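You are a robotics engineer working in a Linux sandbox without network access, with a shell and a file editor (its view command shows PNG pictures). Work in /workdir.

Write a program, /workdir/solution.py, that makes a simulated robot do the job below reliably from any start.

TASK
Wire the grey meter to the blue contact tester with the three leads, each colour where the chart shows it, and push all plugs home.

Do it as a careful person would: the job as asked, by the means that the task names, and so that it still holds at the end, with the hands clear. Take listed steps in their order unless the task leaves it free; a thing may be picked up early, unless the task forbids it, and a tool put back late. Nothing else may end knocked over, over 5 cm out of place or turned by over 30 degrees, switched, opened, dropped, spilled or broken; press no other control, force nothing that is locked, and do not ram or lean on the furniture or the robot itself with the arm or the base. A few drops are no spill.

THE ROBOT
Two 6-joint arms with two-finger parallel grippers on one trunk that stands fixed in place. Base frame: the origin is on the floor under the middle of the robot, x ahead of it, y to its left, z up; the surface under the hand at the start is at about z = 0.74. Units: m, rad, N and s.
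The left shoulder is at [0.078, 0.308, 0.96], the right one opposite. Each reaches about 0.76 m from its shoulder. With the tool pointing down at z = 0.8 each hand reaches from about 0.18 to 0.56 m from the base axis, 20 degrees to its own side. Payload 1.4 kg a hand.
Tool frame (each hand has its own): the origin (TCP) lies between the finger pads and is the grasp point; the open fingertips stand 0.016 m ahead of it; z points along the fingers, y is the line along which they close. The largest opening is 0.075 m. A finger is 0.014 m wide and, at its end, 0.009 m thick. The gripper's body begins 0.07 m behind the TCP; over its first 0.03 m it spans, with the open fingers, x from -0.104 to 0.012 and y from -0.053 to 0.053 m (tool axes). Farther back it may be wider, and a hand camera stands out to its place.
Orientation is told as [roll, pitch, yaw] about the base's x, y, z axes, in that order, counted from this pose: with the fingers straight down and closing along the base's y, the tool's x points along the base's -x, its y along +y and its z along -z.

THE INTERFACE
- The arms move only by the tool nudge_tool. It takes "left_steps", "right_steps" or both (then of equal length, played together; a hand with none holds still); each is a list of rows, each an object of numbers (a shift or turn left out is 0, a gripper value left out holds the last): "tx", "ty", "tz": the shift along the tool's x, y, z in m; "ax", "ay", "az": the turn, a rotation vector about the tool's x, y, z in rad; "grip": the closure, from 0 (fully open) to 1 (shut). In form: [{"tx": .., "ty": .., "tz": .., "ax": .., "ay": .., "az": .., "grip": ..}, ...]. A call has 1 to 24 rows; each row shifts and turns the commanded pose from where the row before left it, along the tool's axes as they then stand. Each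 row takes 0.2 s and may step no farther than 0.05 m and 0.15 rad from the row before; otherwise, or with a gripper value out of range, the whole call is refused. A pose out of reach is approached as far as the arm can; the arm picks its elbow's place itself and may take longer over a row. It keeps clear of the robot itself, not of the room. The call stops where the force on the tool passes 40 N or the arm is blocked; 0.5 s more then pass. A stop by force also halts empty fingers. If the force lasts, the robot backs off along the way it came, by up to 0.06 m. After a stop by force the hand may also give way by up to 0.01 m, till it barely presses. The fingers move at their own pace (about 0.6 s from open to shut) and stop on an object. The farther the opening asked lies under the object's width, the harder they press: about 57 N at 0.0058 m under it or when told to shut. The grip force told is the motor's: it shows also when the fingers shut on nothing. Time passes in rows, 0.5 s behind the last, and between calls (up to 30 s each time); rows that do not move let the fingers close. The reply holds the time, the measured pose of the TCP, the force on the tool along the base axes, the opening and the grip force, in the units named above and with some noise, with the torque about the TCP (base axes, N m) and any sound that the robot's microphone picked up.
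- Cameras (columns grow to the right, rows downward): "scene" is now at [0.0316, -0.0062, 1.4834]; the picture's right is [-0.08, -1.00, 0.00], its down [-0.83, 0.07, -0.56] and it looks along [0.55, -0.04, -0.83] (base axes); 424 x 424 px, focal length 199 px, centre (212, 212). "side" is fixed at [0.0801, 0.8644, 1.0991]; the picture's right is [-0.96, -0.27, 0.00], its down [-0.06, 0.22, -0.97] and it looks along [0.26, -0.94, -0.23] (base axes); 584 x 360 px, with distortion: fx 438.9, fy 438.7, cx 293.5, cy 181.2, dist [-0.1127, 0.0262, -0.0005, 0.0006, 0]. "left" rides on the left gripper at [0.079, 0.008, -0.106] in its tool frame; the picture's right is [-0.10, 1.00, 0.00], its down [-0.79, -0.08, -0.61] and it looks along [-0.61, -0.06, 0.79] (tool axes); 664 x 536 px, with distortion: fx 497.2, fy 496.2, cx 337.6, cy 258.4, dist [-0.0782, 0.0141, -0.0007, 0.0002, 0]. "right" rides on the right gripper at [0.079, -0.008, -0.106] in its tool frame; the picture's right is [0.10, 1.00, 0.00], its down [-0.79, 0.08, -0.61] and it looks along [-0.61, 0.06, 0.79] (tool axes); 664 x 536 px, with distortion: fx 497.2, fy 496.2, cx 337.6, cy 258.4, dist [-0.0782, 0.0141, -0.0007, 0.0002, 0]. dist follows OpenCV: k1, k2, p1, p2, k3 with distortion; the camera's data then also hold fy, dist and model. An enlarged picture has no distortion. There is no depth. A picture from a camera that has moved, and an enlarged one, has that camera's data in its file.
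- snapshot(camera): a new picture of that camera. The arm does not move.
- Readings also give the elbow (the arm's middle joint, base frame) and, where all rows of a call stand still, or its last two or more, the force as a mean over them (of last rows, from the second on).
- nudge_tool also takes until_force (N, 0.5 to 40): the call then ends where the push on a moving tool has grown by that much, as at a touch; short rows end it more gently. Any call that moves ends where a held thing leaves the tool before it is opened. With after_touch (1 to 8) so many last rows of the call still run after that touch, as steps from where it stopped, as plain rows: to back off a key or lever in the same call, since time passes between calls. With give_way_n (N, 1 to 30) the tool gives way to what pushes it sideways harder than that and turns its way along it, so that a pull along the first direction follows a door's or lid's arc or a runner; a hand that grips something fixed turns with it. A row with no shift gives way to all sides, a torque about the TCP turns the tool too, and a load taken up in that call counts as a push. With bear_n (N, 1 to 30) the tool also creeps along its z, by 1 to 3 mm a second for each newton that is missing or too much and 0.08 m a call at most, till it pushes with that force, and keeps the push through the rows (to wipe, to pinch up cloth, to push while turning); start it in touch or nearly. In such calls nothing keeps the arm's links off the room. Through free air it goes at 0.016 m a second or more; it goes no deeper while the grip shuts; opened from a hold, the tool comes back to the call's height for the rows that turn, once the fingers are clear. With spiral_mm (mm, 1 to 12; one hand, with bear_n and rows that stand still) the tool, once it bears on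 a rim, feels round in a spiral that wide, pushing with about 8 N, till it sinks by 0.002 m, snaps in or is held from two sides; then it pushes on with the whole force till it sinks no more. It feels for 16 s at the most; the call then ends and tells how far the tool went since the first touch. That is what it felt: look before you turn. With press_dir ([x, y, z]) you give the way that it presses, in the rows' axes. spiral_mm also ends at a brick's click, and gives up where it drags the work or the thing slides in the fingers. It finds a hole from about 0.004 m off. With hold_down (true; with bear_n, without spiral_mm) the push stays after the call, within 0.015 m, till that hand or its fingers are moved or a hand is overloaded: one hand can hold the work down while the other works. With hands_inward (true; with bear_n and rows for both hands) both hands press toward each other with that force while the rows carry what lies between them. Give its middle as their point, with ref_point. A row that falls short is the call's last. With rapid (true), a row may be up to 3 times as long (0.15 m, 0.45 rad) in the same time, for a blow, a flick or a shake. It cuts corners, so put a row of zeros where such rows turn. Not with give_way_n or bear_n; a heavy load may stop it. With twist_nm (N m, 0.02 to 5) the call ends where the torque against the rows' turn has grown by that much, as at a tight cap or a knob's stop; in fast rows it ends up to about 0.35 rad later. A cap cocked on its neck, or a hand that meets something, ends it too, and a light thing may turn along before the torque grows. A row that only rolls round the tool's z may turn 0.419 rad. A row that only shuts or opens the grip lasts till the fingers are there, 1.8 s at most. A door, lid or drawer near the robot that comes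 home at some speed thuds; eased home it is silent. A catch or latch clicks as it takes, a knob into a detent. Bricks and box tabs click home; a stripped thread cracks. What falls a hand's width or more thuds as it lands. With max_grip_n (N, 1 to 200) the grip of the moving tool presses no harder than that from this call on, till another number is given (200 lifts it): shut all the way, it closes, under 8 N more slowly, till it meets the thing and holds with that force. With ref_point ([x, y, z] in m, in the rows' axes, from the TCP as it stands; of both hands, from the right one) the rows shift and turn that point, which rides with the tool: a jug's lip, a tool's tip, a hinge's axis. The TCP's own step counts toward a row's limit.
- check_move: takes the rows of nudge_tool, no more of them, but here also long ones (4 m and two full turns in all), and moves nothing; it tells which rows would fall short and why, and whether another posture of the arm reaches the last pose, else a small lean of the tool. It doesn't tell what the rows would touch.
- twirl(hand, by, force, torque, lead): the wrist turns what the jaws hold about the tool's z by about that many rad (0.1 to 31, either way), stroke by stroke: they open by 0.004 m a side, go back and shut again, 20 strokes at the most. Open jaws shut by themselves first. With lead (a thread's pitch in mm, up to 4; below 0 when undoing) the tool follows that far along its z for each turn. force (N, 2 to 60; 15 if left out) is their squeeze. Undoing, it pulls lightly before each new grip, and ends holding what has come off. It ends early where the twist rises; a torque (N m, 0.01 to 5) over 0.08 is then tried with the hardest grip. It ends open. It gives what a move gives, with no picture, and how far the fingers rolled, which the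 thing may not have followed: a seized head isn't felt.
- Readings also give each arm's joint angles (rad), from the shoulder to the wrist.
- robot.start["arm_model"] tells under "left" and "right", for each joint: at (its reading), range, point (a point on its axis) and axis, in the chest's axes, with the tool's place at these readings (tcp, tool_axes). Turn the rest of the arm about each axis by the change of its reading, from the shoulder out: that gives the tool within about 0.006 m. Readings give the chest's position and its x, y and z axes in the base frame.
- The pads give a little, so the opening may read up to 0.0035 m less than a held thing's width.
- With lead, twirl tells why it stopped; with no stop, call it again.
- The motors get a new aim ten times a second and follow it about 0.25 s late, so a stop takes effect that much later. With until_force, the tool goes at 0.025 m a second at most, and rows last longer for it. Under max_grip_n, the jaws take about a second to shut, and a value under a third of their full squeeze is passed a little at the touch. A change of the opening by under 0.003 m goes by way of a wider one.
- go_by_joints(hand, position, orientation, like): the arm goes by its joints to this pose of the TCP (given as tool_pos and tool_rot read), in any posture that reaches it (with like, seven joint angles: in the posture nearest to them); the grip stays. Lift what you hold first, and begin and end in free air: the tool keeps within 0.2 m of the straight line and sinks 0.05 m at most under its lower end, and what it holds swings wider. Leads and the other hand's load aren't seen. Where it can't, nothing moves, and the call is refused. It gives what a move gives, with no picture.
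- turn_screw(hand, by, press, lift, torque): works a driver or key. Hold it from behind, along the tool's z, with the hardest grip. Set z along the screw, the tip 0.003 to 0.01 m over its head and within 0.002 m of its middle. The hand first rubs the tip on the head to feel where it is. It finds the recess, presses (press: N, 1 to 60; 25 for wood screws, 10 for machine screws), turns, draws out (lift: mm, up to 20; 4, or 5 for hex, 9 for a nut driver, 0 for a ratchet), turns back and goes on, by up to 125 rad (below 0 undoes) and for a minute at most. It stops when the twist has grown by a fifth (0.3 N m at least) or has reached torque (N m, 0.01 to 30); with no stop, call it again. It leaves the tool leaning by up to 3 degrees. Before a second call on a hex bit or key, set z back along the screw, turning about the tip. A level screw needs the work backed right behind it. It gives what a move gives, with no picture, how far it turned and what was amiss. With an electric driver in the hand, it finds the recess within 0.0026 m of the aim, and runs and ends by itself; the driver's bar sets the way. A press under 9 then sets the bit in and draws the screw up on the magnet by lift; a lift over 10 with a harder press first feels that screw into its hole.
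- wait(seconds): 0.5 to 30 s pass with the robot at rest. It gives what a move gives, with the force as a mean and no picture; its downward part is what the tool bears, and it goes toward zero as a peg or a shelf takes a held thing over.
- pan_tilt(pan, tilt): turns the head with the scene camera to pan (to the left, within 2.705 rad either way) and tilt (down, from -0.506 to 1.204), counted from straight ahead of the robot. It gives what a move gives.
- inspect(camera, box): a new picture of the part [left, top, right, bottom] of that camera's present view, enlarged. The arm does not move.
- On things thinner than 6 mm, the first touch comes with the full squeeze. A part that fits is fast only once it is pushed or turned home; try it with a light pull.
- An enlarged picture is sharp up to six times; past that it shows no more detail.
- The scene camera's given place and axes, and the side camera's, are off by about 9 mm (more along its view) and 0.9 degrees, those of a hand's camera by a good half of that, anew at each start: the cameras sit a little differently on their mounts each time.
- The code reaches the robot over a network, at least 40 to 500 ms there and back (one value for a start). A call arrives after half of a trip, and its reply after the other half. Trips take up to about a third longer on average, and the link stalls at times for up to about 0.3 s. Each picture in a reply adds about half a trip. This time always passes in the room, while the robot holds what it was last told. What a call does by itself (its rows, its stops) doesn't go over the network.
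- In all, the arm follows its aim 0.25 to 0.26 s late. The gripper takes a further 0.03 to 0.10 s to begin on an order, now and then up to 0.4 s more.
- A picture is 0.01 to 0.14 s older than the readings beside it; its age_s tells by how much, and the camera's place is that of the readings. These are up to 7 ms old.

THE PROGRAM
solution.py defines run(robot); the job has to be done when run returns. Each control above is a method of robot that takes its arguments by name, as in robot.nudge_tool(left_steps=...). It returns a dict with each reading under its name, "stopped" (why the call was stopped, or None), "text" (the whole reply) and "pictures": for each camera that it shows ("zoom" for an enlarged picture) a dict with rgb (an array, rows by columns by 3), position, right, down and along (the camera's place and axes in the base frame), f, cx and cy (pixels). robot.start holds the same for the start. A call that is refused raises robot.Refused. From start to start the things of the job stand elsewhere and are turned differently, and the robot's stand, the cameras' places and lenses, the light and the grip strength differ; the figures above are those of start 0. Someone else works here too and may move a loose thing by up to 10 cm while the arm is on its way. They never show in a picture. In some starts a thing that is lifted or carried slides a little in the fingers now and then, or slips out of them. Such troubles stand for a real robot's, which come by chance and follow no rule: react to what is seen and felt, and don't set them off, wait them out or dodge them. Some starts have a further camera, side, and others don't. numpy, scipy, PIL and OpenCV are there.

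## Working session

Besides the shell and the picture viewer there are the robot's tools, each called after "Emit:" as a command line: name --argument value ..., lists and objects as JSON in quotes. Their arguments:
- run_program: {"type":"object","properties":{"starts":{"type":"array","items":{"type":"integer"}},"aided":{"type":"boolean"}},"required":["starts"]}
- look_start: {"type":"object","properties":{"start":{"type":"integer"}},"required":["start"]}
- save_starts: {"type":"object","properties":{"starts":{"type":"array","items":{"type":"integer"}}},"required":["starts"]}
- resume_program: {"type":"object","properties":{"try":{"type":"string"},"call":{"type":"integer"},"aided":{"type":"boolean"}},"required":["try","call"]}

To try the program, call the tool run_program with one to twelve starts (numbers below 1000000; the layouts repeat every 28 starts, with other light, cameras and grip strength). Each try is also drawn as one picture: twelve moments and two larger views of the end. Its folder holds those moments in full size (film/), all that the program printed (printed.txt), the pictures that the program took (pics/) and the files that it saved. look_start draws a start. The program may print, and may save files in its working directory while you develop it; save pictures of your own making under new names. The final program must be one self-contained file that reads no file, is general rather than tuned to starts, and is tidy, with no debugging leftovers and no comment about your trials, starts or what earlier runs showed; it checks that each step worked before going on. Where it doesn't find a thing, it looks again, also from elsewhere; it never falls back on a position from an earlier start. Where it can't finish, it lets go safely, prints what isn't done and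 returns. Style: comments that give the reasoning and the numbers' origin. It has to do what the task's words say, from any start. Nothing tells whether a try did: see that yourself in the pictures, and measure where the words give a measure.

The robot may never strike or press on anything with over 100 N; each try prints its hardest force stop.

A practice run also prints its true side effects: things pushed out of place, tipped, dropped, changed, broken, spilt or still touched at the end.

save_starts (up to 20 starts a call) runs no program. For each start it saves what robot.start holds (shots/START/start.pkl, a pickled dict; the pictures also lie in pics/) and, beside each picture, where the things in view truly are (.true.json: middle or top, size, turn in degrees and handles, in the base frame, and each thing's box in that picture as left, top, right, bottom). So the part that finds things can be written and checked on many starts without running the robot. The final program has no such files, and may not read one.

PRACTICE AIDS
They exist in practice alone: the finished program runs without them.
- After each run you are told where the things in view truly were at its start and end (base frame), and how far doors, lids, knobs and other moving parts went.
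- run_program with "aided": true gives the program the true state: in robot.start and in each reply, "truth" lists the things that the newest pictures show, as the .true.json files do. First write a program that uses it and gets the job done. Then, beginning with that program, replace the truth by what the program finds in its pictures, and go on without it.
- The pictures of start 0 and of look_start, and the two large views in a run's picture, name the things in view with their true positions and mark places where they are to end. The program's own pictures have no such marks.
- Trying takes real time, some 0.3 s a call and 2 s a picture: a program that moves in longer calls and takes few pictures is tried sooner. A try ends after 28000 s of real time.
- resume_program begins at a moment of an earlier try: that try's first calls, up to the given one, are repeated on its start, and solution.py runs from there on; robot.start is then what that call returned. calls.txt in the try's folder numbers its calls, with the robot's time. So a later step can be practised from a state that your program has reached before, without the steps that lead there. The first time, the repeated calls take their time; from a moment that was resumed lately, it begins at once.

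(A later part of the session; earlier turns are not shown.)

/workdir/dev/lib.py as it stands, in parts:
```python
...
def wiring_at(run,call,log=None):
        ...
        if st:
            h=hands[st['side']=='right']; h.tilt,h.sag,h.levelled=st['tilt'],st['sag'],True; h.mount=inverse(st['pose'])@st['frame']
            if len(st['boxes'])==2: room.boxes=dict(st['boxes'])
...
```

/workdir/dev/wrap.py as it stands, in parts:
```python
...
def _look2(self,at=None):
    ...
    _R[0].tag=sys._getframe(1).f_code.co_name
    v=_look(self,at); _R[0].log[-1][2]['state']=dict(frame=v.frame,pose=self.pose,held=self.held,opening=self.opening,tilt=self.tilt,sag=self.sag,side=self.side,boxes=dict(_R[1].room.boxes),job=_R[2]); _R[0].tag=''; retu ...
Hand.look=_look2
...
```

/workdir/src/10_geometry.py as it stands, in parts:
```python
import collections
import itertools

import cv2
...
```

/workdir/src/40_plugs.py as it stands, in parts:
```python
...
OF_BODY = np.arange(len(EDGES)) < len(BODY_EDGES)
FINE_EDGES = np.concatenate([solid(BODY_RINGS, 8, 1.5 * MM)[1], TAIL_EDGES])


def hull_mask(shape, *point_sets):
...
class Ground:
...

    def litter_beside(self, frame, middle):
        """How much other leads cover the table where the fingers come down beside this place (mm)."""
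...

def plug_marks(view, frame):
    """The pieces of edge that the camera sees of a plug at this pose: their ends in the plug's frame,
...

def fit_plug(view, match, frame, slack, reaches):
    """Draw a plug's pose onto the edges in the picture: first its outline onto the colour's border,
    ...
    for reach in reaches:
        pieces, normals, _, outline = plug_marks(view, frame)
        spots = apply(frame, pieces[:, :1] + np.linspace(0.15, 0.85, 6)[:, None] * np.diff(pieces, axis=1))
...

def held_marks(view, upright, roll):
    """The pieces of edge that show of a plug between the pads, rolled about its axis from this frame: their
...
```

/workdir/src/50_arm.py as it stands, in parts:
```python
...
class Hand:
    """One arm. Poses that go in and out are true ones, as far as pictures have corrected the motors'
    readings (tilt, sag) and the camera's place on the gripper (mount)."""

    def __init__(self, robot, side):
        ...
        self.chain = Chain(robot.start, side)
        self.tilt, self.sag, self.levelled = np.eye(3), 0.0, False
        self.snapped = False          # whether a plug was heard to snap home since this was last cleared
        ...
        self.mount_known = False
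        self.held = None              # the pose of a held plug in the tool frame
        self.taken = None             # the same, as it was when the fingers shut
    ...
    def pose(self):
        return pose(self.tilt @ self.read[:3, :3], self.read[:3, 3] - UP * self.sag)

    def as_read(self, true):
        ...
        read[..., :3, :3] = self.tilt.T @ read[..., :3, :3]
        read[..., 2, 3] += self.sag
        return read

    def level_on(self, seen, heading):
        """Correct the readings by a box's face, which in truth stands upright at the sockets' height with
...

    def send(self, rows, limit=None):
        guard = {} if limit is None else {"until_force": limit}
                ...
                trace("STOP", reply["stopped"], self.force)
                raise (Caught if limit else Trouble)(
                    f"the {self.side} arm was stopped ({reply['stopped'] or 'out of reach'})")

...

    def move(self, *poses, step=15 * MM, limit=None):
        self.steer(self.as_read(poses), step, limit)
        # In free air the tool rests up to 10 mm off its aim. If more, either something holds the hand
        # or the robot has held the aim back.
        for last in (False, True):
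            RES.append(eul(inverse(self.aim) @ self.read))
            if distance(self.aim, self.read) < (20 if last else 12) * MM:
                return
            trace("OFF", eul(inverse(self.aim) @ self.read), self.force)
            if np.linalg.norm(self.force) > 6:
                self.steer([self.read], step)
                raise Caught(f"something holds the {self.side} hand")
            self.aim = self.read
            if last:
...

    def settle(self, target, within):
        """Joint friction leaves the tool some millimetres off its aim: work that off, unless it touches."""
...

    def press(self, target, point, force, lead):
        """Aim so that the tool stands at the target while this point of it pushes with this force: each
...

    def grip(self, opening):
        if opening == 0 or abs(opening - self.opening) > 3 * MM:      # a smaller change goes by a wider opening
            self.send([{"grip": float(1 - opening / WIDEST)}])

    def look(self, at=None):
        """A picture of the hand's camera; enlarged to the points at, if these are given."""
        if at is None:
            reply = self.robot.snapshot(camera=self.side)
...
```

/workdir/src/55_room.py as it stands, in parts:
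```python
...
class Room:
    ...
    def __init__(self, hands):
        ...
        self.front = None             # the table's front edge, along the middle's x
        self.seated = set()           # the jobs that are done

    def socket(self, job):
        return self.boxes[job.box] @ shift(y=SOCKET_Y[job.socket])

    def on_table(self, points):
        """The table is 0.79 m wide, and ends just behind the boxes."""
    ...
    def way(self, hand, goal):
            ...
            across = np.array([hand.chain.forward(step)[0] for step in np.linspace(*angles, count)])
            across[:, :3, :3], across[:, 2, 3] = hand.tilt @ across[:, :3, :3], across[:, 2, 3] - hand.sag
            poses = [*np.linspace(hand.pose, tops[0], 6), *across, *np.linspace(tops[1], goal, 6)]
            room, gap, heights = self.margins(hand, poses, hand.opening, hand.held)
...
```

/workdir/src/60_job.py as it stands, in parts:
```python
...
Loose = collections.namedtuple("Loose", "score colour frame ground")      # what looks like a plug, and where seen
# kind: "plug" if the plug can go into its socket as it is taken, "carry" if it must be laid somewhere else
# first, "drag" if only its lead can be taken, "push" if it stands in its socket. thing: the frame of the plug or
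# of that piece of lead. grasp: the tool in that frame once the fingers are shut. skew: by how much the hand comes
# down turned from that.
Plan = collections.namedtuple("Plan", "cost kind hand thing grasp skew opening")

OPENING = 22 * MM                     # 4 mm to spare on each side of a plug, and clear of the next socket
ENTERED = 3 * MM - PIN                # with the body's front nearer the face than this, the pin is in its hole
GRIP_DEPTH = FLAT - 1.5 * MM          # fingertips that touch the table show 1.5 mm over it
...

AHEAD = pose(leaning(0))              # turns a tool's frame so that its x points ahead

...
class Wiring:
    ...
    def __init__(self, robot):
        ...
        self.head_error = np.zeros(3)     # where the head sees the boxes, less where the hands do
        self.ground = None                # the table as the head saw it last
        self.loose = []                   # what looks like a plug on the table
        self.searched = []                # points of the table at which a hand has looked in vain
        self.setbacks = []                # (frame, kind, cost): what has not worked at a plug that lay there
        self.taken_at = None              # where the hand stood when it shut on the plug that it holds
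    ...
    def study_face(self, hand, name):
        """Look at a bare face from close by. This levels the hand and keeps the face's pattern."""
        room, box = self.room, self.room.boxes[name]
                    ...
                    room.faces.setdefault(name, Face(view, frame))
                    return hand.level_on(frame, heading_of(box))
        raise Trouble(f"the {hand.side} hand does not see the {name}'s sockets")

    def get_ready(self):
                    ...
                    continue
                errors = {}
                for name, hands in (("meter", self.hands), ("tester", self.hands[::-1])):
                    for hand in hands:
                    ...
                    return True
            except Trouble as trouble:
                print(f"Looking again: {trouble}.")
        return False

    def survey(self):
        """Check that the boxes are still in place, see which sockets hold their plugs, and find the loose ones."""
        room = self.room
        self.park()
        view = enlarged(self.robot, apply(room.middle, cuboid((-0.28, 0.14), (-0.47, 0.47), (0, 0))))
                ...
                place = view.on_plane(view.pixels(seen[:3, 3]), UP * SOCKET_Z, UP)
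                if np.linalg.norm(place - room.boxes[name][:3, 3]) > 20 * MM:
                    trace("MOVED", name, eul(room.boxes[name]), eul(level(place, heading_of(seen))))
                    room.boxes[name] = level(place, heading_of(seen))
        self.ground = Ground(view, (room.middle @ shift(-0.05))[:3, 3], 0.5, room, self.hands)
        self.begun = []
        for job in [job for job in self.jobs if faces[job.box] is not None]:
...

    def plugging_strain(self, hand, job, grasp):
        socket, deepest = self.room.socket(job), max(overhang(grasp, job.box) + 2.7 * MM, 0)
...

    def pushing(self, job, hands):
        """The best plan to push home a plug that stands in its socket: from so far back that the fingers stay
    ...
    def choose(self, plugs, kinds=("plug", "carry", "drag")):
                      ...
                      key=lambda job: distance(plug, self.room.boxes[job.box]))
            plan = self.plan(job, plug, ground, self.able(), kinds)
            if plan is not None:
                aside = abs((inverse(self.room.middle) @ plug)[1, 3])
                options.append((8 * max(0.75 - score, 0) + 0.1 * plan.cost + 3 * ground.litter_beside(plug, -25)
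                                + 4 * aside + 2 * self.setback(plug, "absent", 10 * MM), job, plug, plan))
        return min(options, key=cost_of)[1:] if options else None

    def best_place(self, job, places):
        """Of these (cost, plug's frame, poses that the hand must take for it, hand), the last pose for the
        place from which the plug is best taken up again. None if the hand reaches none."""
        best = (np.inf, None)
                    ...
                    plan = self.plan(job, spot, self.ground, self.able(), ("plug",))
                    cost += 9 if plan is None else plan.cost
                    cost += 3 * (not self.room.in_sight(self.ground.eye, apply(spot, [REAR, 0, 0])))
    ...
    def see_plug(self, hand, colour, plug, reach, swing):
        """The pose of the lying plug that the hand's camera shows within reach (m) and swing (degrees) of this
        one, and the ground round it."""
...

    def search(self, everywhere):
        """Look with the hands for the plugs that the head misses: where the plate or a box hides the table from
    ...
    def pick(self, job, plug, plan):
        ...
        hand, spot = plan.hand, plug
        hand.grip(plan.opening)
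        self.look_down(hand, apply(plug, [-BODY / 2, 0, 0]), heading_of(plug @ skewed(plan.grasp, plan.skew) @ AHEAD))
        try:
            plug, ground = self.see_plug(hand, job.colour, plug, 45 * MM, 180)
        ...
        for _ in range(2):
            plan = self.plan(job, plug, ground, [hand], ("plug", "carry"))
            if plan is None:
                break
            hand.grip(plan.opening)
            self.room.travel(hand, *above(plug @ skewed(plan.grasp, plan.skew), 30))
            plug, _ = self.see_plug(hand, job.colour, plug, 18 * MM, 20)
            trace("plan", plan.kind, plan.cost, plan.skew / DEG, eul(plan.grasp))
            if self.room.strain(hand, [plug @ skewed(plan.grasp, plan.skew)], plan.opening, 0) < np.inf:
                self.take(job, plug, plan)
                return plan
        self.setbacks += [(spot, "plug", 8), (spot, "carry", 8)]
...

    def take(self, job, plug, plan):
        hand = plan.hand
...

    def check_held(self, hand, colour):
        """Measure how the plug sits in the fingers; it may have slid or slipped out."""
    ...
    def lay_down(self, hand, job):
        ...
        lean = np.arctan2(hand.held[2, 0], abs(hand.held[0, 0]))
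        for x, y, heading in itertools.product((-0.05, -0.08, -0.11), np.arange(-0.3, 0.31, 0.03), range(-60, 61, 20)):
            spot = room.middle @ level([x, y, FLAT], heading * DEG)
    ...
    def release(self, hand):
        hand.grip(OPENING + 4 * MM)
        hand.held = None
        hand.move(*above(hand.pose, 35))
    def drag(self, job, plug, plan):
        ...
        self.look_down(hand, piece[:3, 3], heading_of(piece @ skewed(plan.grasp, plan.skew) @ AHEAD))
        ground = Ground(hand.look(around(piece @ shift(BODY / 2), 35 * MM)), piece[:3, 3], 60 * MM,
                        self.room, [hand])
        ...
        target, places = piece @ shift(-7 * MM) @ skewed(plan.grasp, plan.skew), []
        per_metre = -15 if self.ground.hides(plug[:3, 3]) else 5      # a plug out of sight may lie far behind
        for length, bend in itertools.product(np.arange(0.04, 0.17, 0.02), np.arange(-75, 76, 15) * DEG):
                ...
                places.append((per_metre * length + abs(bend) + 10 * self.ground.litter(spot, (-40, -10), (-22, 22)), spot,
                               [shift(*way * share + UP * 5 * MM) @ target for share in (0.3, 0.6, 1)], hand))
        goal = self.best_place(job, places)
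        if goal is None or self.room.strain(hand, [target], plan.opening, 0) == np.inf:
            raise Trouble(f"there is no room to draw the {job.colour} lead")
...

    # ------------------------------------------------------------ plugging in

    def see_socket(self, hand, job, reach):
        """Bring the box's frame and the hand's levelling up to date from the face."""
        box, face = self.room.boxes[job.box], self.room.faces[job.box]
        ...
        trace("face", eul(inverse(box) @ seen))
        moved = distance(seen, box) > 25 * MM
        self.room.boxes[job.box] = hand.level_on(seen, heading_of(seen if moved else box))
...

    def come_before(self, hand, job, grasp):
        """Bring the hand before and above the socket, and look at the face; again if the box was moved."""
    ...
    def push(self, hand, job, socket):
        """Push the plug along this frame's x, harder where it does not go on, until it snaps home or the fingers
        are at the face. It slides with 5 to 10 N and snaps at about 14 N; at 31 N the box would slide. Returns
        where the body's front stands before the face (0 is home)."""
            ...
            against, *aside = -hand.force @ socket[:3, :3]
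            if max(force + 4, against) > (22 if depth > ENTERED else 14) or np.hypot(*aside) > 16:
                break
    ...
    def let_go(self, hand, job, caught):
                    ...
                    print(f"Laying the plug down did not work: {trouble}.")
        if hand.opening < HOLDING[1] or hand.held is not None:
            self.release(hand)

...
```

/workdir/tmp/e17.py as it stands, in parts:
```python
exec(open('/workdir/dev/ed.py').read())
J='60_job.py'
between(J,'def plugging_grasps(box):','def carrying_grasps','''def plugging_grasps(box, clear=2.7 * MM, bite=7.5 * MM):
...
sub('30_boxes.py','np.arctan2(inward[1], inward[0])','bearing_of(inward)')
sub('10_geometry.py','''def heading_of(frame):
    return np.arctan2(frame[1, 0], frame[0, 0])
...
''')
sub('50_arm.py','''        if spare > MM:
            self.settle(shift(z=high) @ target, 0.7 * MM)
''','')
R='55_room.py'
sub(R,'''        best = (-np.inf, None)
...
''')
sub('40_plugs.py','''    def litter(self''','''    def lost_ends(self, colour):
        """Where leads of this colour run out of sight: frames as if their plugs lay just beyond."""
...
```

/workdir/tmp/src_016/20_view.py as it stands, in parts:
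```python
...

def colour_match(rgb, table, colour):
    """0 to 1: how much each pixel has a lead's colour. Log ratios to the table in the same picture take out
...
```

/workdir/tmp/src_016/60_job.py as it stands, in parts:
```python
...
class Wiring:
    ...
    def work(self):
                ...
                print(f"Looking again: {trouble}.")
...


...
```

```bash
cd /workdir && rm -rf tmp/src_017 && cp -r src tmp/src_017 && cat > tmp/e18.py <<'EOF'
exec(open('/workdir/dev/ed.py').read())
# ---- view
between('20_view.py','def colour_match(',None,'''def colour_match(rgb, table, colour, faint=False):
    """0 to 1: how much each pixel has a lead's colour. Log ratios to the table in the same picture take out
    light and colour cast. Red and yellow leads reach 1.1 and more, well over brass and the tan wall. Black
    plastic may shine as light as a shadow, but is 0.25 bluer than the tan table; the blue paint is 1 bluer.
    With faint, a plug's side faces count too, which mirror the table and keep little of their own hue."""
    red, green, blue = np.moveaxis(np.log((rgb + 8) / (table + 8)), -1, 0)
    gain = 1.7 if faint else 1
    if colour == "red":
        return ramp(gain * (red - np.maximum(green, blue)), 0.25, 0.65)
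    if colour == "yellow":
        return ramp(gain * (np.minimum(red, green) - blue), 0.35, 0.85)
    bluish = ramp(-blue, 0.15, 0.4) * ramp(blue - red, 0.03, 0.14) * ramp(blue - red, 0.7, 0.5)
    return np.maximum(bluish, faint * ramp(-np.maximum(red, blue), 0.35, 0.7))


''')
# ---- plugs
sub('40_plugs.py','FINE_EDGES = np.concatenate([solid(BODY_RINGS, 8, 1.5 * MM)[1], TAIL_EDGES])\n','''FINE_EDGES = np.concatenate([solid(BODY_RINGS, 8, 1.5 * MM)[1], TAIL_EDGES])
ALONG = np.arange(-65, 15) * MM       # places along a plug, from its lead to the tip of its pin
''')
between('40_plugs.py','    def litter_beside(','def plug_marks','''    def leads_at(self, plug, colour):
        """For each place along a lying plug of this colour, from 0 to 1: whether another lead lies over it, and
        whether one lies beside it where the fingers shut."""
        def others(sides, heights):
            points = np.stack(np.broadcast_arrays(ALONG[:, None], sides * MM, heights), -1)
            cells = self.cells(apply(plug, points))[..., ::-1]
            return sum(sample(self.match[other], cells) for other in COLOURS if other != colour)
        top = np.interp(ALONG, [REAR - TAIL, REAR - MM, REAR, 0, MM], [CABLE, TAIL_RADII[0], FLAT, FLAT, CABLE])
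        beside = others(np.r_[-17:-6, 7:18], CABLE - FLAT)
        return ramp(others(np.arange(-1, 2), top[:, None]).mean(1), 0.3, 0.7), ramp(beside.sum(1), 1, 3)


def lying_plug(view, ground, colour, guess, reach, swing):
    """The pose of the plug that lies within reach (m) and swing (degrees) of the guess; None if there is none.
    A fit finds 0.75 of the outline and more unless it went astray or leads hide the plug, and under 0.5 where
    there is no plug. Once it goes astray, the plug's size and so its height come out wrong as well."""
    middle, best = guess @ shift(-BODY / 2), (0.5, None)
    match = colour_match(view.rgb, ground.table, colour, faint=True)
    headings = heading_of(guess) + np.arange(-swing, swing + 1, 10) * DEG
    seeds = [frame for _, frame in ground.plugs(colour, headings, [middle[:3, 3]])
             if distance(frame @ shift(-BODY / 2), middle) < 1.5 * reach] + [guess]
    others = [shift(7 * MM), shift(-7 * MM), *(pose(turn([roll, 0, 0])) for roll in (0.3, -0.3)),
              shift(y=4 * MM), shift(y=-4 * MM)]
    for seed in seeds + [seeds[0] @ other for other in others]:
        frame, outline = fit_plug(view, match, seed)
        outline -= ((apply(frame, [-BODY / 2, 0, 0])[2] - TABLE - FLAT) / (36 * MM)) ** 2
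        trace("see", colour, eul(frame), outline)
        if outline > best[0]:
            best = outline, level(frame[:3, 3], heading_of(frame))
        if outline > 0.75:
            break
    return best[1]


''')
between('40_plugs.py','def fit_plug(','        pieces, normals, _, outline = plug_marks','''def fit_plug(view, match, frame):
    """Draw a lying plug's pose onto the edges in the picture: first its outline onto the colour's border,
    then all edges onto the steepest change nearby. Returns the pose and the share of the outline that was found."""
    slack = np.array([0.15, 0.1, 0.3, 0.03, 0.03, 0.012])     # how far the given pose is trusted: 3 rad, 3 m
    first, six = frame, np.zeros(6)
    pixel = distance(frame, view.frame) / view.focal[0]
    for reach in np.array([4, 2.5, 1.2, 0.7, 0.5, 0.4]) * MM:
''')
# move lying_plug behind fit_plug
s=open('/workdir/src/40_plugs.py').read(); i=s.index('def lying_plug'); j=s.index('def plug_marks'); blk=s[i:j]; s=s[:i]+s[j:]; k=s.index('def held_marks'); open('/workdir/src/40_plugs.py','w').write(s[:k]+blk+s[k:])
# ---- arm
sub('50_arm.py','readings (tilt, sag)','readings (tilt, offset)')
sub('50_arm.py','self.tilt, self.sag, self.levelled = np.eye(3), 0.0, False','self.tilt, self.offset, self.levelled = np.eye(3), np.zeros(3), False')
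sub('50_arm.py','self.read[:3, 3] - UP * self.sag)','self.read[:3, 3] - self.offset)')
sub('50_arm.py','read[..., 2, 3] += self.sag','read[..., :3, 3] += self.offset')
sub('50_arm.py','''        self.held = None              # the pose''','''        self.shut = False
        self.held = None              # the pose''')
between('50_arm.py','    def level_on(','    def send(','''    def level_on(self, seen, face):
        """Correct the readings by a box's face, which this hand has seen at one frame and which is at the other."""
        fix, tool = face[:3, :3] @ seen[:3, :3].T, self.pose[:3, 3]
        self.offset = self.offset + tool + fix @ (seen[:3, 3] - tool) - face[:3, 3]
        self.tilt, self.levelled = fix @ self.tilt, True

''')
sub('50_arm.py','''                raise (Caught if limit else Trouble)(
                    f"the {self.side} arm was stopped ({reply['stopped'] or 'out of reach'})")''','''                if "as was asked" in str(reply["stopped"]):
                    raise Caught(f"something holds the {self.side} hand")
                raise Trouble(f"the {self.side} arm was stopped ({reply['stopped'] or 'out of reach'})")''')
between('50_arm.py','    def move(self','        # In free air the tool rests','''    def move(self, *poses, step=15 * MM, limit=None):
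        aims, stops = self.as_read(poses), []
        while True:
            try:
                self.steer(aims, step, limit)
                break
            except Caught:
                # The joints' friction may pass the limit too, but not twice at the same place.
                if len(stops) > 2 or any(distance(stop, self.read) < 15 * MM for stop in stops):
                    raise
                stops.append(self.read)
                aims = aims[np.argmin([distance(aim, self.read) for aim in aims]):]
''')
between('50_arm.py','    def settle(','    def press(','''    def settle(self, target, within, limit=None):
        """Joint friction leaves the tool some millimetres off its aim: work that off, unless it touches."""
        self.steer([shift(*(self.aim - self.read)[:3, 3]) @ self.as_read(target)], 10 * MM, limit)
        for _ in range(6):
            miss = target[:3, 3] - self.pose[:3, 3]
            if np.linalg.norm(miss) < within or np.linalg.norm(self.force) > 9:
                break
            self.nudge(0.7 * np.clip(miss, -4 * MM, 4 * MM))

    def lower(self, target, spare=0.5 * MM, beyond=2.5 * MM):
        """Feel for the table, which should lie this far under the hand at the target, down to so much beyond.
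        Then rise by the spare; from something higher, such as a lead, just clear of it or to the target.
        Returns how much higher than expected the hand touched."""
        touch = shift(z=-spare) @ target
        self.settle(shift(z=15 * MM) @ touch, 2 * MM)
        with contextlib.suppress(Caught):
            self.settle(shift(z=3.5 * MM) @ touch, 0.7 * MM, SNAG)
        free = min(self.force[2], 2)
        for _ in range(22):
            miss = touch[:3, 3] - self.pose[:3, 3]
            if miss[2] > beyond or self.force[2] > free + 5:
                break
            self.nudge([*0.5 * miss[:2], -MM])
        high = self.pose[2, 3] - touch[2, 3]
        self.nudge(0.5 * MM * UP)
        if spare - max(high, 0) > MM:
            self.settle(shift(z=min(high, 0)) @ target, 0.7 * MM)
        return high

''')
between('50_arm.py','    def grip(','    def look(','''    def grip(self, opening):
        self.shut = opening < 2 * CABLE
        if self.shut or abs(opening - self.opening) > 3 * MM:         # a smaller change goes by a wider opening
            with contextlib.suppress(Trouble):                        # the opening tells what came of it
                self.send([{"grip": float(1 - opening / WIDEST)}])

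''')
sub('10_geometry.py','import collections\n','import collections\nimport contextlib\n')
# ---- room
sub('55_room.py','''            across[:, :3, :3], across[:, 2, 3] = hand.tilt @ across[:, :3, :3], across[:, 2, 3] - hand.sag
''','''            across[:, :3, :3], across[:, :3, 3] = hand.tilt @ across[:, :3, :3], across[:, :3, 3] - hand.offset
''')
sub('55_room.py','''        self.seated = set()           # the jobs that are done

    def socket(self, job):
        return self.boxes[job.box] @ shift(y=SOCKET_Y[job.socket])
''','''        self.seated = set()           # the jobs that are done
        self.rolls = {}               # for each job: by how much its plug goes in rolled about its pin

    def socket(self, job):
        return self.boxes[job.box] @ pose(turn([self.rolls.get(job, 0), 0, 0]), [0, SOCKET_Y[job.socket], 0])
''')
# ---- job
J='60_job.py'
between(J,'# kind: "plug"','OPENING = 22','''# kind: "plug" if the plug can go into its socket as it is taken, "carry" if it must be laid somewhere else
# first, "drag" if only its lead can be taken, "push" if it stands in its socket. thing: the frame of the plug or
# of that piece of lead. grasp: the tool in that frame once the fingers are shut. skew: by how much the hand comes
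# down turned from that.
Plan = collections.namedtuple("Plan", "cost kind hand thing grasp skew opening")
NO_PLAN = Plan(np.inf, *[None] * 6)

''')
sub(J,'''AHEAD = pose(leaning(0))''','''def under_fingers(grasp):
    """Which places along a plug lie where the fingers come down; leaning fingers take more room."""
    return np.abs(ALONG - apply(grasp, TIP * [0, 0, 1])[0]) < (10 + 14 * abs(grasp[0, 2])) * MM


def way_out(over, grasp):
    """How far to slide a gripped plug along itself so that a lead that lies over it slips off its pin, or ends
    80 mm behind its front. Lifted at once, the plug would take that lead along."""
    places, pads = ALONG[over > 0.5], apply(grasp, TIP * [0, 0, 1])[0]
    if not len(places):
        return 0.0
    nearest = places[np.abs(places - pads).argmin()]
    return nearest + 80 * MM if nearest < pads else nearest - PIN - 12 * MM


AHEAD = pose(leaning(0))''')
sub(J,'''        self.ground = None                # the table''','''        self.shifted = set()              # the boxes that the head has found moved, until a hand has seen them
        self.ground = None                # the table''')
sub(J,'''                    return hand.level_on(frame, heading_of(box))
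''','''                    hand.level_on(frame, box)
                    return hand.offset * [1, 1, 0]
''')
sub(J,'''"""Look at a bare face from close by. This levels the hand and keeps the face's pattern."""''','''"""Look at a bare face from close by. This levels the hand and keeps the face's pattern. Returns where
        the hand's readings put the face, less where the head does; None if the hand does not get there."""''')
between(J,'                errors = {}\n','            except Trouble as trouble:\n                print(f"Looking again','''                errors = []
                for name, hands in (("meter", self.hands), ("tester", self.hands[::-1])):
                    for hand in hands:
                        error = self.study_face(hand, name)
                        if error is not None:
                            errors.append(error)
                            self.park()
                            break
                # The head's error is much the same for both boxes, unless one was moved meanwhile.
                if len(errors) == 2 and np.linalg.norm(errors[0] - errors[1]) < 35 * MM:
                    self.head_error = -np.mean(errors, axis=0)
                    fix = shift(*-self.head_error)
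                    room.wall, room.middle = fix @ room.wall, fix @ room.middle
                    room.boxes = {name: fix @ frame for name, frame in room.boxes.items()}
                    for hand in self.able():
                        hand.offset = hand.offset + self.head_error
                    return True
''')
sub(J,'''room.boxes[name][:3, 3]) > 20 * MM:''','''room.boxes[name][:3, 3]) > 15 * MM:''')
sub(J,'''                    room.boxes[name] = level(place, heading_of(seen))
''','''                    room.boxes[name] = level(place, heading_of(seen))
                    self.shifted.add(name)
''')
sub(J,'''        self.loose = []
        self.note_plugs(self.ground)
''','''        for job in self.open_jobs():
            self.choose_roll(job)
        self.loose = []
        self.note_plugs(self.ground)
''')
between(J,'    def plugging_strain(','    def pushing(','''    def plugging_poses(self, job, grasp):
        socket, deepest = self.room.socket(job), max(overhang(grasp, job.box) + 2.7 * MM, 0)
        return [socket @ shift(-back, 0, up) @ grasp for back, up in ((deepest, 0), (30 * MM, 0), (35 * MM, 40 * MM))]

    def plugging_strain(self, hand, job, grasp):
        return self.room.strain(hand, self.plugging_poses(job, grasp), OPENING, 1.5 * MM)

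    def choose_roll(self, job):
        """The pin is round, so the hand may roll away from a box that stands close beside the socket. It should
        have 8 mm to spare on either side."""
        best = (np.inf, 0.0)
        for roll in np.array([0, 12, -12, 24, -24]) * DEG:
            self.room.rolls[job] = roll
            for hand, (drawback, grasp) in itertools.product(self.able(), plugging_grasps(job.box)):
                cost = drawback + abs(roll) / (12 * DEG)
                if cost + 0.8 < best[0]:                              # the face alone makes a strain of 0.8
                    poses = [shift(*side * self.room.boxes[job.box][:3, 1]) @ frame
                             for frame in self.plugging_poses(job, grasp) for side in (-8 * MM, 8 * MM)]
                    lack = max(-self.room.margins(hand, poses, OPENING)[1].min(), 0)
                    best = min(best, (cost + self.plugging_strain(hand, job, grasp) + min(lack / (2 * MM), 4), roll))
        self.room.rolls[job] = best[1]

    def picking(self, kind, hand, thing, grasp, cost):
        """The best plan to take a lying thing into this grasp. Up to a skew of 40 degrees the fingers turn a
        plug to its flats; with more they may hold it by its corners, which still does to carry it."""
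        best = NO_PLAN
        for degrees in sorted(range(-40, 41, 10) if kind == "plug" else range(-60, 61, 10), key=abs):
            least, skew = cost + abs(degrees) / 12, degrees * DEG
            if least < best.cost:
                opening = OPENING + 16 * MM * abs(np.tan(skew))       # a skewed plug takes more room
                strain = self.room.strain(hand, above(thing @ skewed(grasp, skew), 0, 25, 50), opening)
                best = min(best, Plan(least + strain, kind, hand, thing, grasp, skew, opening), key=cost_of)
        return best

    def dragging(self, colour, piece, ground, hands, cost):
        """The best plan to take this piece of lead. A lead that crosses there covers a seventh of the patch."""
        cost += 25 * ground.litter(piece, (-15, 15), (-11, 11), colour) \\
            + sum(12 * ground.litter(piece, (-15, 15), sides) for sides in ((11, 22), (-22, -11)))
        return min((self.picking("drag", hand, piece, grasp, cost)
                    for hand in hands for grasp in carrying_grasps(0, CABLE - 0.3 * MM)), key=cost_of)

    def plan(self, job, plug, ground, hands, kinds):
        """The best way to get at a plug for this job; None if there is none. The fixed costs (5.5 and 8) stand
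        for the further steps and risks of carrying and dragging. Other leads must not come between the fingers:
        one that lies over the plug (for 4 mm of its length or more) is left before or behind them, and over
        one that runs beside it (for more than 12 mm) they shut 4.5 mm higher. Such grasps only do for carrying."""
        best, (over, beside) = NO_PLAN, ground.leads_at(plug, job.colour)
        for hand, (drawback, grasp) in itertools.product(hands if "plug" in kinds else [], plugging_grasps(job.box)):
            zone = under_fingers(grasp)
            cost = drawback + self.setback(plug, "plug") + 2 * over[zone].sum() + max(beside[zone].sum() - 12, 0) / 2
            if cost < best.cost:
                cost += self.plugging_strain(hand, job, grasp)
                best = min(best, self.picking("plug", hand, plug, grasp, cost), key=cost_of)
        depth = GRIP_DEPTH - 4.5 * MM * (beside[(ALONG > REAR - TAIL) & (ALONG < 5 * MM)].sum() > 4)
        for back, drawback in ((BODY / 2, 0), (3 * MM, 0.7), (BODY - 3 * MM, 0.7)) if "carry" in kinds else ():
            for hand, grasp in itertools.product(hands, carrying_grasps(back, depth)):
                # A hand that faces away from the boxes can lay the plug down in few places.
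                away = (plug @ grasp @ AHEAD)[:3, 0] @ self.room.middle[:3, 0] < 0
                cost = 5.5 + drawback + 1.5 * away + self.setback(plug, "carry") + over[under_fingers(grasp)].sum()
                if cost < best.cost:
                    best = min(best, self.picking("carry", hand, plug, grasp, cost), key=cost_of)
        for i, piece in enumerate(ground.lead(job.colour, plug) if "drag" in kinds else []):
            cost = 8 + self.setback(plug, "drag") + 0.1 * i
            if i >= 2 and cost < best.cost:
                best = min(best, self.dragging(job.colour, piece, ground, hands, cost), key=cost_of)
        return best if best.cost < np.inf else None

''')
between(J,'            plan = self.plan(job, plug, ground, self.able(), kinds)\n            if plan is not None:\n                aside','        return min(options, key=cost_of)[1:]','''            if min(self.plugging_strain(hand, job, grasp)
                   for hand in self.able() for _, grasp in plugging_grasps(job.box)) == np.inf:
                continue
            plan = self.plan(job, plug, ground, self.able(), kinds)
            if plan is not None:
                aside = abs((inverse(self.room.middle) @ plug)[1, 3])
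                options.append((8 * max(0.75 - score, 0) + 0.1 * plan.cost + 4 * aside
                                + 2 * self.setback(plug, "absent", 10 * MM), job, plug, plan))
''')
sub(J,'''        place from which the plug is best taken up again. None if the hand reaches none."""''','''        place from which the plug is best taken up again, or else comes nearest to its socket. None if the hand
        reaches none."""''')
sub(J,'''cost += 9 if plan is None else plan.cost''','''cost += 12 + 20 * distance(spot, self.room.socket(job)) if plan is None else plan.cost''')
between(J,'        """The pose of the lying plug that the hand\'s camera shows','    def search(','''        """The pose of the lying plug that the hand's camera shows near this one, and the ground round it."""
        view = hand.look(around(plug, reach))
        ground = Ground(view, apply(plug, [-BODY / 2, 0, 0]), reach + 70 * MM, self.room, [hand])
        seen = lying_plug(view, ground, colour, plug, reach, swing)
        if seen is None:
            raise Trouble(f"the hand's camera does not show the {colour} plug")
        return seen, ground

''')
sub(J,'''            hand.grip(plan.opening)
            self.room.travel(hand, *above(plug @ skewed(plan.grasp, plan.skew), 30))
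''','''            slide = way_out(ground.leads_at(plan.thing, job.colour)[0], plan.grasp)
            hand.grip(plan.opening)
            self.room.travel(hand, *above(plug @ skewed(plan.grasp, plan.skew), 30))
''')
sub(J,'''            plan = self.plan(job, plug, ground, [hand], ("plug", "carry"))
            if plan is None:
                break
''','''            plan = self.plan(job, plug, ground, [hand], ("plug", "carry"))
            if plan is None:
                break
''')
sub(J,'''trace("plan", plan.kind, plan.cost, plan.skew / DEG, eul(plan.grasp))''','''trace("plan", plan.kind, plan.cost, plan.skew / DEG, eul(plan.grasp), "slide", slide * 1000, *[float(x[under_fingers(plan.grasp)].sum()) for x in ground.leads_at(plan.thing, job.colour)])''')
sub(J,'self.take(job, plug, plan)\n','self.take(job, plug, plan, slide)\n')
between(J,'    def take(self','    def check_held','''    def take(self, job, plug, plan, slide):
        """Shut the fingers on the plug, slide it this far along itself if there is room, and lift it."""
        hand, askew = plan.hand, skewed(plan.grasp, plan.skew)
        high = hand.lower(plug @ askew, 0.5 * MM + GRIP_DEPTH + tip_height(plan.grasp))
        if high > 8 * MM:
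            raise Trouble(f"the fingers came down on something beside the {job.colour} plug")
        hand.grip(0)
        trace("grip", high * 1000, hand.opening * 1000, hand.force)
        by_flats = HOLDING[0] < hand.opening < HOLDING[1]
        if not (by_flats or (abs(plan.skew) > 45 * DEG and HOLDING[0] < hand.opening)):
            raise Trouble(f"the fingers did not get the {job.colour} plug")
        hand.held = hand.taken = inverse(plan.grasp if by_flats else askew)
        self.taken_at = hand.pose
        for length in slide * np.array([1, 0.7, 0.4] if slide else []):
            goal = shift(*length * plug[:3, 0] + 2 * MM * UP) @ hand.pose
            room, gap, _ = self.room.margins(hand, [goal], hand.opening, hand.held)
            if room[0] > 0.03 and gap[0] > 6 * MM:
                hand.move(goal, step=10 * MM, limit=SNAG)
                self.taken_at = shift(z=-2 * MM) @ goal
                break
        hand.move(*above(hand.pose, 45), limit=SNAG)
        if plan.kind == "plug":
            self.check_held(hand, job.colour)

''')
sub(J,'range(-60, 61, 20)):','range(-120, 121, 20)):')
sub(J,'''        hand.grip(OPENING + 4 * MM)
        hand.held = None''','''        hand.grip(max(hand.opening, HOLDING[1]) + 12 * MM)
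        hand.held = None''')
between(J,'        ground = Ground(hand.look(around(piece @ shift(BODY / 2), 35 * MM))','        per_metre = ','''        ground = Ground(hand.look(around(piece @ shift(BODY / 2), 45 * MM)), piece[:3, 3], 80 * MM, self.room, [hand])
        plan = NO_PLAN
        for along in (0, -15, 15, -30):
            found = ground.lead_at(job.colour, [piece @ level([along * MM, side * MM, 0], bend * DEG) @ shift(7 * MM)
                                                for side in range(-18, 19) for bend in range(-30, 31, 10)])
            if found is not None:
                plan = min(plan, self.dragging(job.colour, found @ shift(-7 * MM), ground, [hand], abs(along) / 30),
                           key=cost_of)
        if plan is NO_PLAN:
            raise Trouble(f"the hand finds no place to take the {job.colour} lead")
        piece, target, places = plan.thing, plan.thing @ skewed(plan.grasp, plan.skew), []
''')
sub(J,'UP * 5 * MM) @ target for share','UP * 10 * MM) @ target for share')
between(J,'        if goal is None or self.room.strain(hand, [target]','    # ------------------------------------------------------------ plugging in','''        if goal is None:
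            raise Trouble(f"there is no room to draw the {job.colour} lead")
        hand.grip(plan.opening)
        self.room.travel(hand, *above(target, 25))
        high = hand.lower(target, 0.3 * MM, 8 * MM)           # a lead's picture does not tell its height
        hand.grip(2 * MM)
        trace("drag", high * 1000, hand.opening * 1000, eul(target), eul(goal), plan.cost)
        if not 2.3 * MM < hand.opening < 5.5 * MM:
            raise Trouble(f"the fingers did not get the {job.colour} lead alone")
        hand.move(*above(hand.pose, 10))
        hand.move(shift(z=high) @ goal, step=10 * MM, limit=SNAG)
        self.release(hand)

''')
sub(J,'''        """Bring the box's frame and the hand's levelling up to date from the face."""''','''        """Level the hand on the face. If the box was moved, which is more than the readings are off from
        posture to posture, bring its frame up to date instead and return True."""''')
between(J,'        moved = distance(seen, box) > 25 * MM','    def come_before','''        moved = job.box in self.shifted or distance(seen, box) > 18 * MM
        if moved:
            self.room.boxes[job.box] = level([*seen[:2, 3], SOCKET_Z], heading_of(seen))
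            self.shifted.discard(job.box)
        hand.level_on(seen, self.room.boxes[job.box])
        return moved

''')
sub(J,'''It slides with 5 to 10 N and snaps at about 14 N; at 31 N the box would slide. Returns''','''It slides with 5 to 10 N and snaps at about 14 N; with 21 N a box may turn. Returns''')
sub(J,'''            if max(force + 4, against) > (22 if depth > ENTERED else 14) or np.hypot(*aside) > 16:''','''            if max(force + 4, against) > (18.5 if depth > ENTERED else 14) or np.hypot(*aside) > 16:''')
sub(J,'''        if hand.opening < HOLDING[1] or hand.held is not None:
            self.release(hand)''','''        if hand.shut:
            self.release(hand)''')
sub(J,'''        except Trouble as trouble:
            print(f"Trying again: {trouble}.")
            caught = isinstance(trouble, Caught) and plan.hand.opening > HOLDING[0]
            self.setbacks += [(plug, "plug", 8), (plug, "carry", 4)] if caught else []
            self.let_go(plan.hand, job, caught)
        if job not in self.room.seated:
            self.setbacks.append((plug, plan.kind, 3))
''','''        except Exception as trouble:      # a fit that breaks down on an odd picture is a trouble like any other
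            print(f"Trying again: {trouble}.")
            trace("EXC", "" if isinstance(trouble, Trouble) else traceback.format_exc())
            caught = isinstance(trouble, Caught) and plan.hand.opening > HOLDING[0]
            self.setbacks.append((plug, "plug", 8 * caught))
            self.let_go(plan.hand, job, caught)
        finally:
            self.setbacks.append((plug, plan.kind, 3 * (job not in self.room.seated)))
''')
sub(J,'''            except Trouble as trouble:
                print(f"Looking again: {trouble}.")
        for job in self.jobs:''','''            except Exception as trouble:
                print(f"Looking again: {trouble}.")
                trace("EXC", "" if isinstance(trouble, Trouble) else traceback.format_exc())
        for job in self.jobs:''')
EOF
python tmp/e18.py && sed -i 's/sag=self.sag/offset=self.offset/' dev/wrap.py && sed -i "s/h.tilt,h.sag,h.levelled=st\['tilt'\],st\['sag'\],True/h.tilt,h.offset,h.levelled=st['tilt'],st.get('offset',UP*st.get('sag',0)),True/" dev/lib.py && ./build.sh && python -c "import solution" && echo ok
```

```text
ok
```

```bash
cd /workdir && ls && wc -l src/*.py && cat dev/lib.py && cat dev/truth.py && cat build.sh
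```

```text
__pycache__
build.sh
dev
pics
runs
shots
solution.py
src
start0
tmp
    98 src/10_geometry.py
   110 src/20_view.py
   152 src/30_boxes.py
   329 src/40_plugs.py
   109 src/45_survey.py
   275 src/50_arm.py
   154 src/55_room.py
   785 src/60_job.py
  2012 total
import sys,json,time,pickle,glob; sys.path.insert(0,'/workdir/dev')
from load import *
for f in sorted(glob.glob('/workdir/src/[1-9]*.py')): exec(compile(open(f).read(),f,'exec'))
def start(s): return pickle.load(open(f'/workdir/shots/{s}/start.pkl','rb'))
def things(s):
    th={}
    for c in ['scene','side','left','right']:
        for x in json.load(open(f'/workdir/shots/{s}/pics/000_{c}.true.json'))['things']:
            if 'lead' not in x['name']: th[(x['name'],tuple(np.round(x['centre'],2)))]=x
    return [x for k,x in sorted(th.items())]
def eul(T): return np.r_[(T[:3,3]*1000).round(1),Rotation.from_matrix(T[:3,:3]).as_euler('xyz',degrees=True).round(1)]
def line3(im,v,a,b,col=(0,255,0),k=1):
    p=(v.pixels(np.linspace(a,b,12))+.5)*k-.5
    cv2.polylines(im,[np.round(p*8).astype(np.int32)],False,col,1,cv2.LINE_AA,3)
class Replay:
    """feeds logged picture replies from index i on"""
    def __init__(s,log,i): s.log=log; s.i=i; s.start=log[0][2]
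    def __getattr__(s,name):
        def f(**kw):
            n,k,r,t=s.log[s.i]; s.i+=1; assert n==name,(n,name); return r
        return f
def mosaic(log,i):
    """the head mosaic that begins with the snapshot at index i"""
    view=View(log[i][2]['pictures']['scene'])
    view.rgb=cv2.resize(view.rgb,None,fx=4,fy=4)
    view.size,view.focal,view.centre=view.size*4,view.focal*4,view.centre*4+1.5
    i+=1
    while i<len(log) and log[i][0]=='inspect' and log[i][1]['camera']=='scene':
        tile=View(log[i][2]['pictures']['zoom']); scale=view.focal/tile.focal
        cv2.warpAffine(tile.rgb,np.c_[np.diag(scale),view.centre-scale*tile.centre],tuple(map(int,view.size)),view.rgb,borderMode=cv2.BORDER_TRANSPARENT); i+=1
    return view
def surveys(log): return [i for i,(n,k,r,t) in enumerate(log) if n=='snapshot' and k['camera']=='scene' and i+1<len(log) and log[i+1][0]=='inspect']
def room_of(run,log):
    d=pickle.load(open(f'/workdir/runs/{run}/room.pkl','rb'))
    rb=Replay(log,0); hands=[Hand(rb,s) for s in('left','right')]; room=Room(hands)
    room.boxes,room.wall,room.middle,room.front=d['boxes'],d['wall'],d['middle'],d.get('front',-0.28)
    for k,v in d['faces'].items(): room.faces[k]=Face.__new__(Face); room.faces[k].__dict__=v
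    return room,hands,d['head']
np.set_printoptions(suppress=True,linewidth=200,precision=2)
def trace(*a): print(*a)
RES=[]
JOBS=[Job('red','meter',0),Job('red','tester',1),Job('yellow','meter',1),Job('yellow','tester',3),Job('black','meter',3),Job('black','tester',0)]
def wiring_at(run,call,log=None):
    """the program's state at a survey that ended at this call, as far as the log tells"""
    import re
    log=log or load(run); room,hands,head=room_of(run,log)
    W=Wiring(Replay(log,0)); W.room=room; W.hands=[h for h in hands if h.side in [g.side for g in W.hands]]; W.jobs=list(JOBS); W.head_error=head
    for k in range(call+1):
        st=log[k][2].get('state')
        if 'left_opening' in log[k][2]:
            for h in hands: h.note(log[k][2])
        if st:
            h=hands[st['side']=='right']; h.tilt,h.offset,h.levelled=st['tilt'],st.get('offset',UP*st.get('sag',0)),True; h.mount=inverse(st['pose'])@st['frame']
            if len(st['boxes'])==2: room.boxes=dict(st['boxes'])
    for l in open(f'/workdir/runs/{run}/trace.txt'):
        m=re.match(r"\[(\d+)\] PRINT The (\w+) plug has snapped into the (\w+)'s socket (\d)",l)
        if m and int(m[1])<=call: room.seated.add(Job(m[2],m[3],int(m[4])-1))
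    i=max(s for s in surveys(log) if s<=call); v=mosaic(log,i); v.frame=shift(*-head)@v.frame
    W.ground=Ground(v,(room.middle@shift(-0.05))[:3,3],0.5,room,W.hands); W.note_plugs(W.ground)
    return W,log
def truth_wiring(s):
    """a Wiring whose room is the truth of this start"""
    class R: pass
    r=R(); r.start=start(s); W=Wiring(r); room=W.room; W.jobs=list(JOBS); W.plugs=[]
    for t in things(s):
        h=(t['yaw']+90)*DEG
        if 'plug' in t['name']: W.plugs.append((t['name'].split()[0],level([*t['centre'][:2],TABLE+FLAT],h)@shift(14*MM)))
        for n in('meter','tester'):
            if n in t['name']: room.boxes[n]=level([*t['centre'][:2],SOCKET_Z],h)@shift(-65*MM)
    if 'meter' not in room.boxes: room.boxes['meter']=room.boxes['tester']@shift(0,.235); print(s,'no meter')
    m,t=room.boxes['meter'],room.boxes['tester']; mid=level([*(m+t)[:2,3]/2,TABLE],heading_of(m+t))
    room.middle=level(mid[:3,3],{1:-45,16:-48,20:-45,24:-45,8:48}.get(s,0)*DEG); room.wall=room.middle@shift(y=-.385); room.front=-0.27; W.wall_seen=0
    for h in W.hands: h.levelled=True; h.opening=OPENING
    return W
#!/bin/sh
cd /workdir; cat src/[0-9]*.py dev/logger.py dev/wrap.py > solution.py; python3 -m py_compile solution.py
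```

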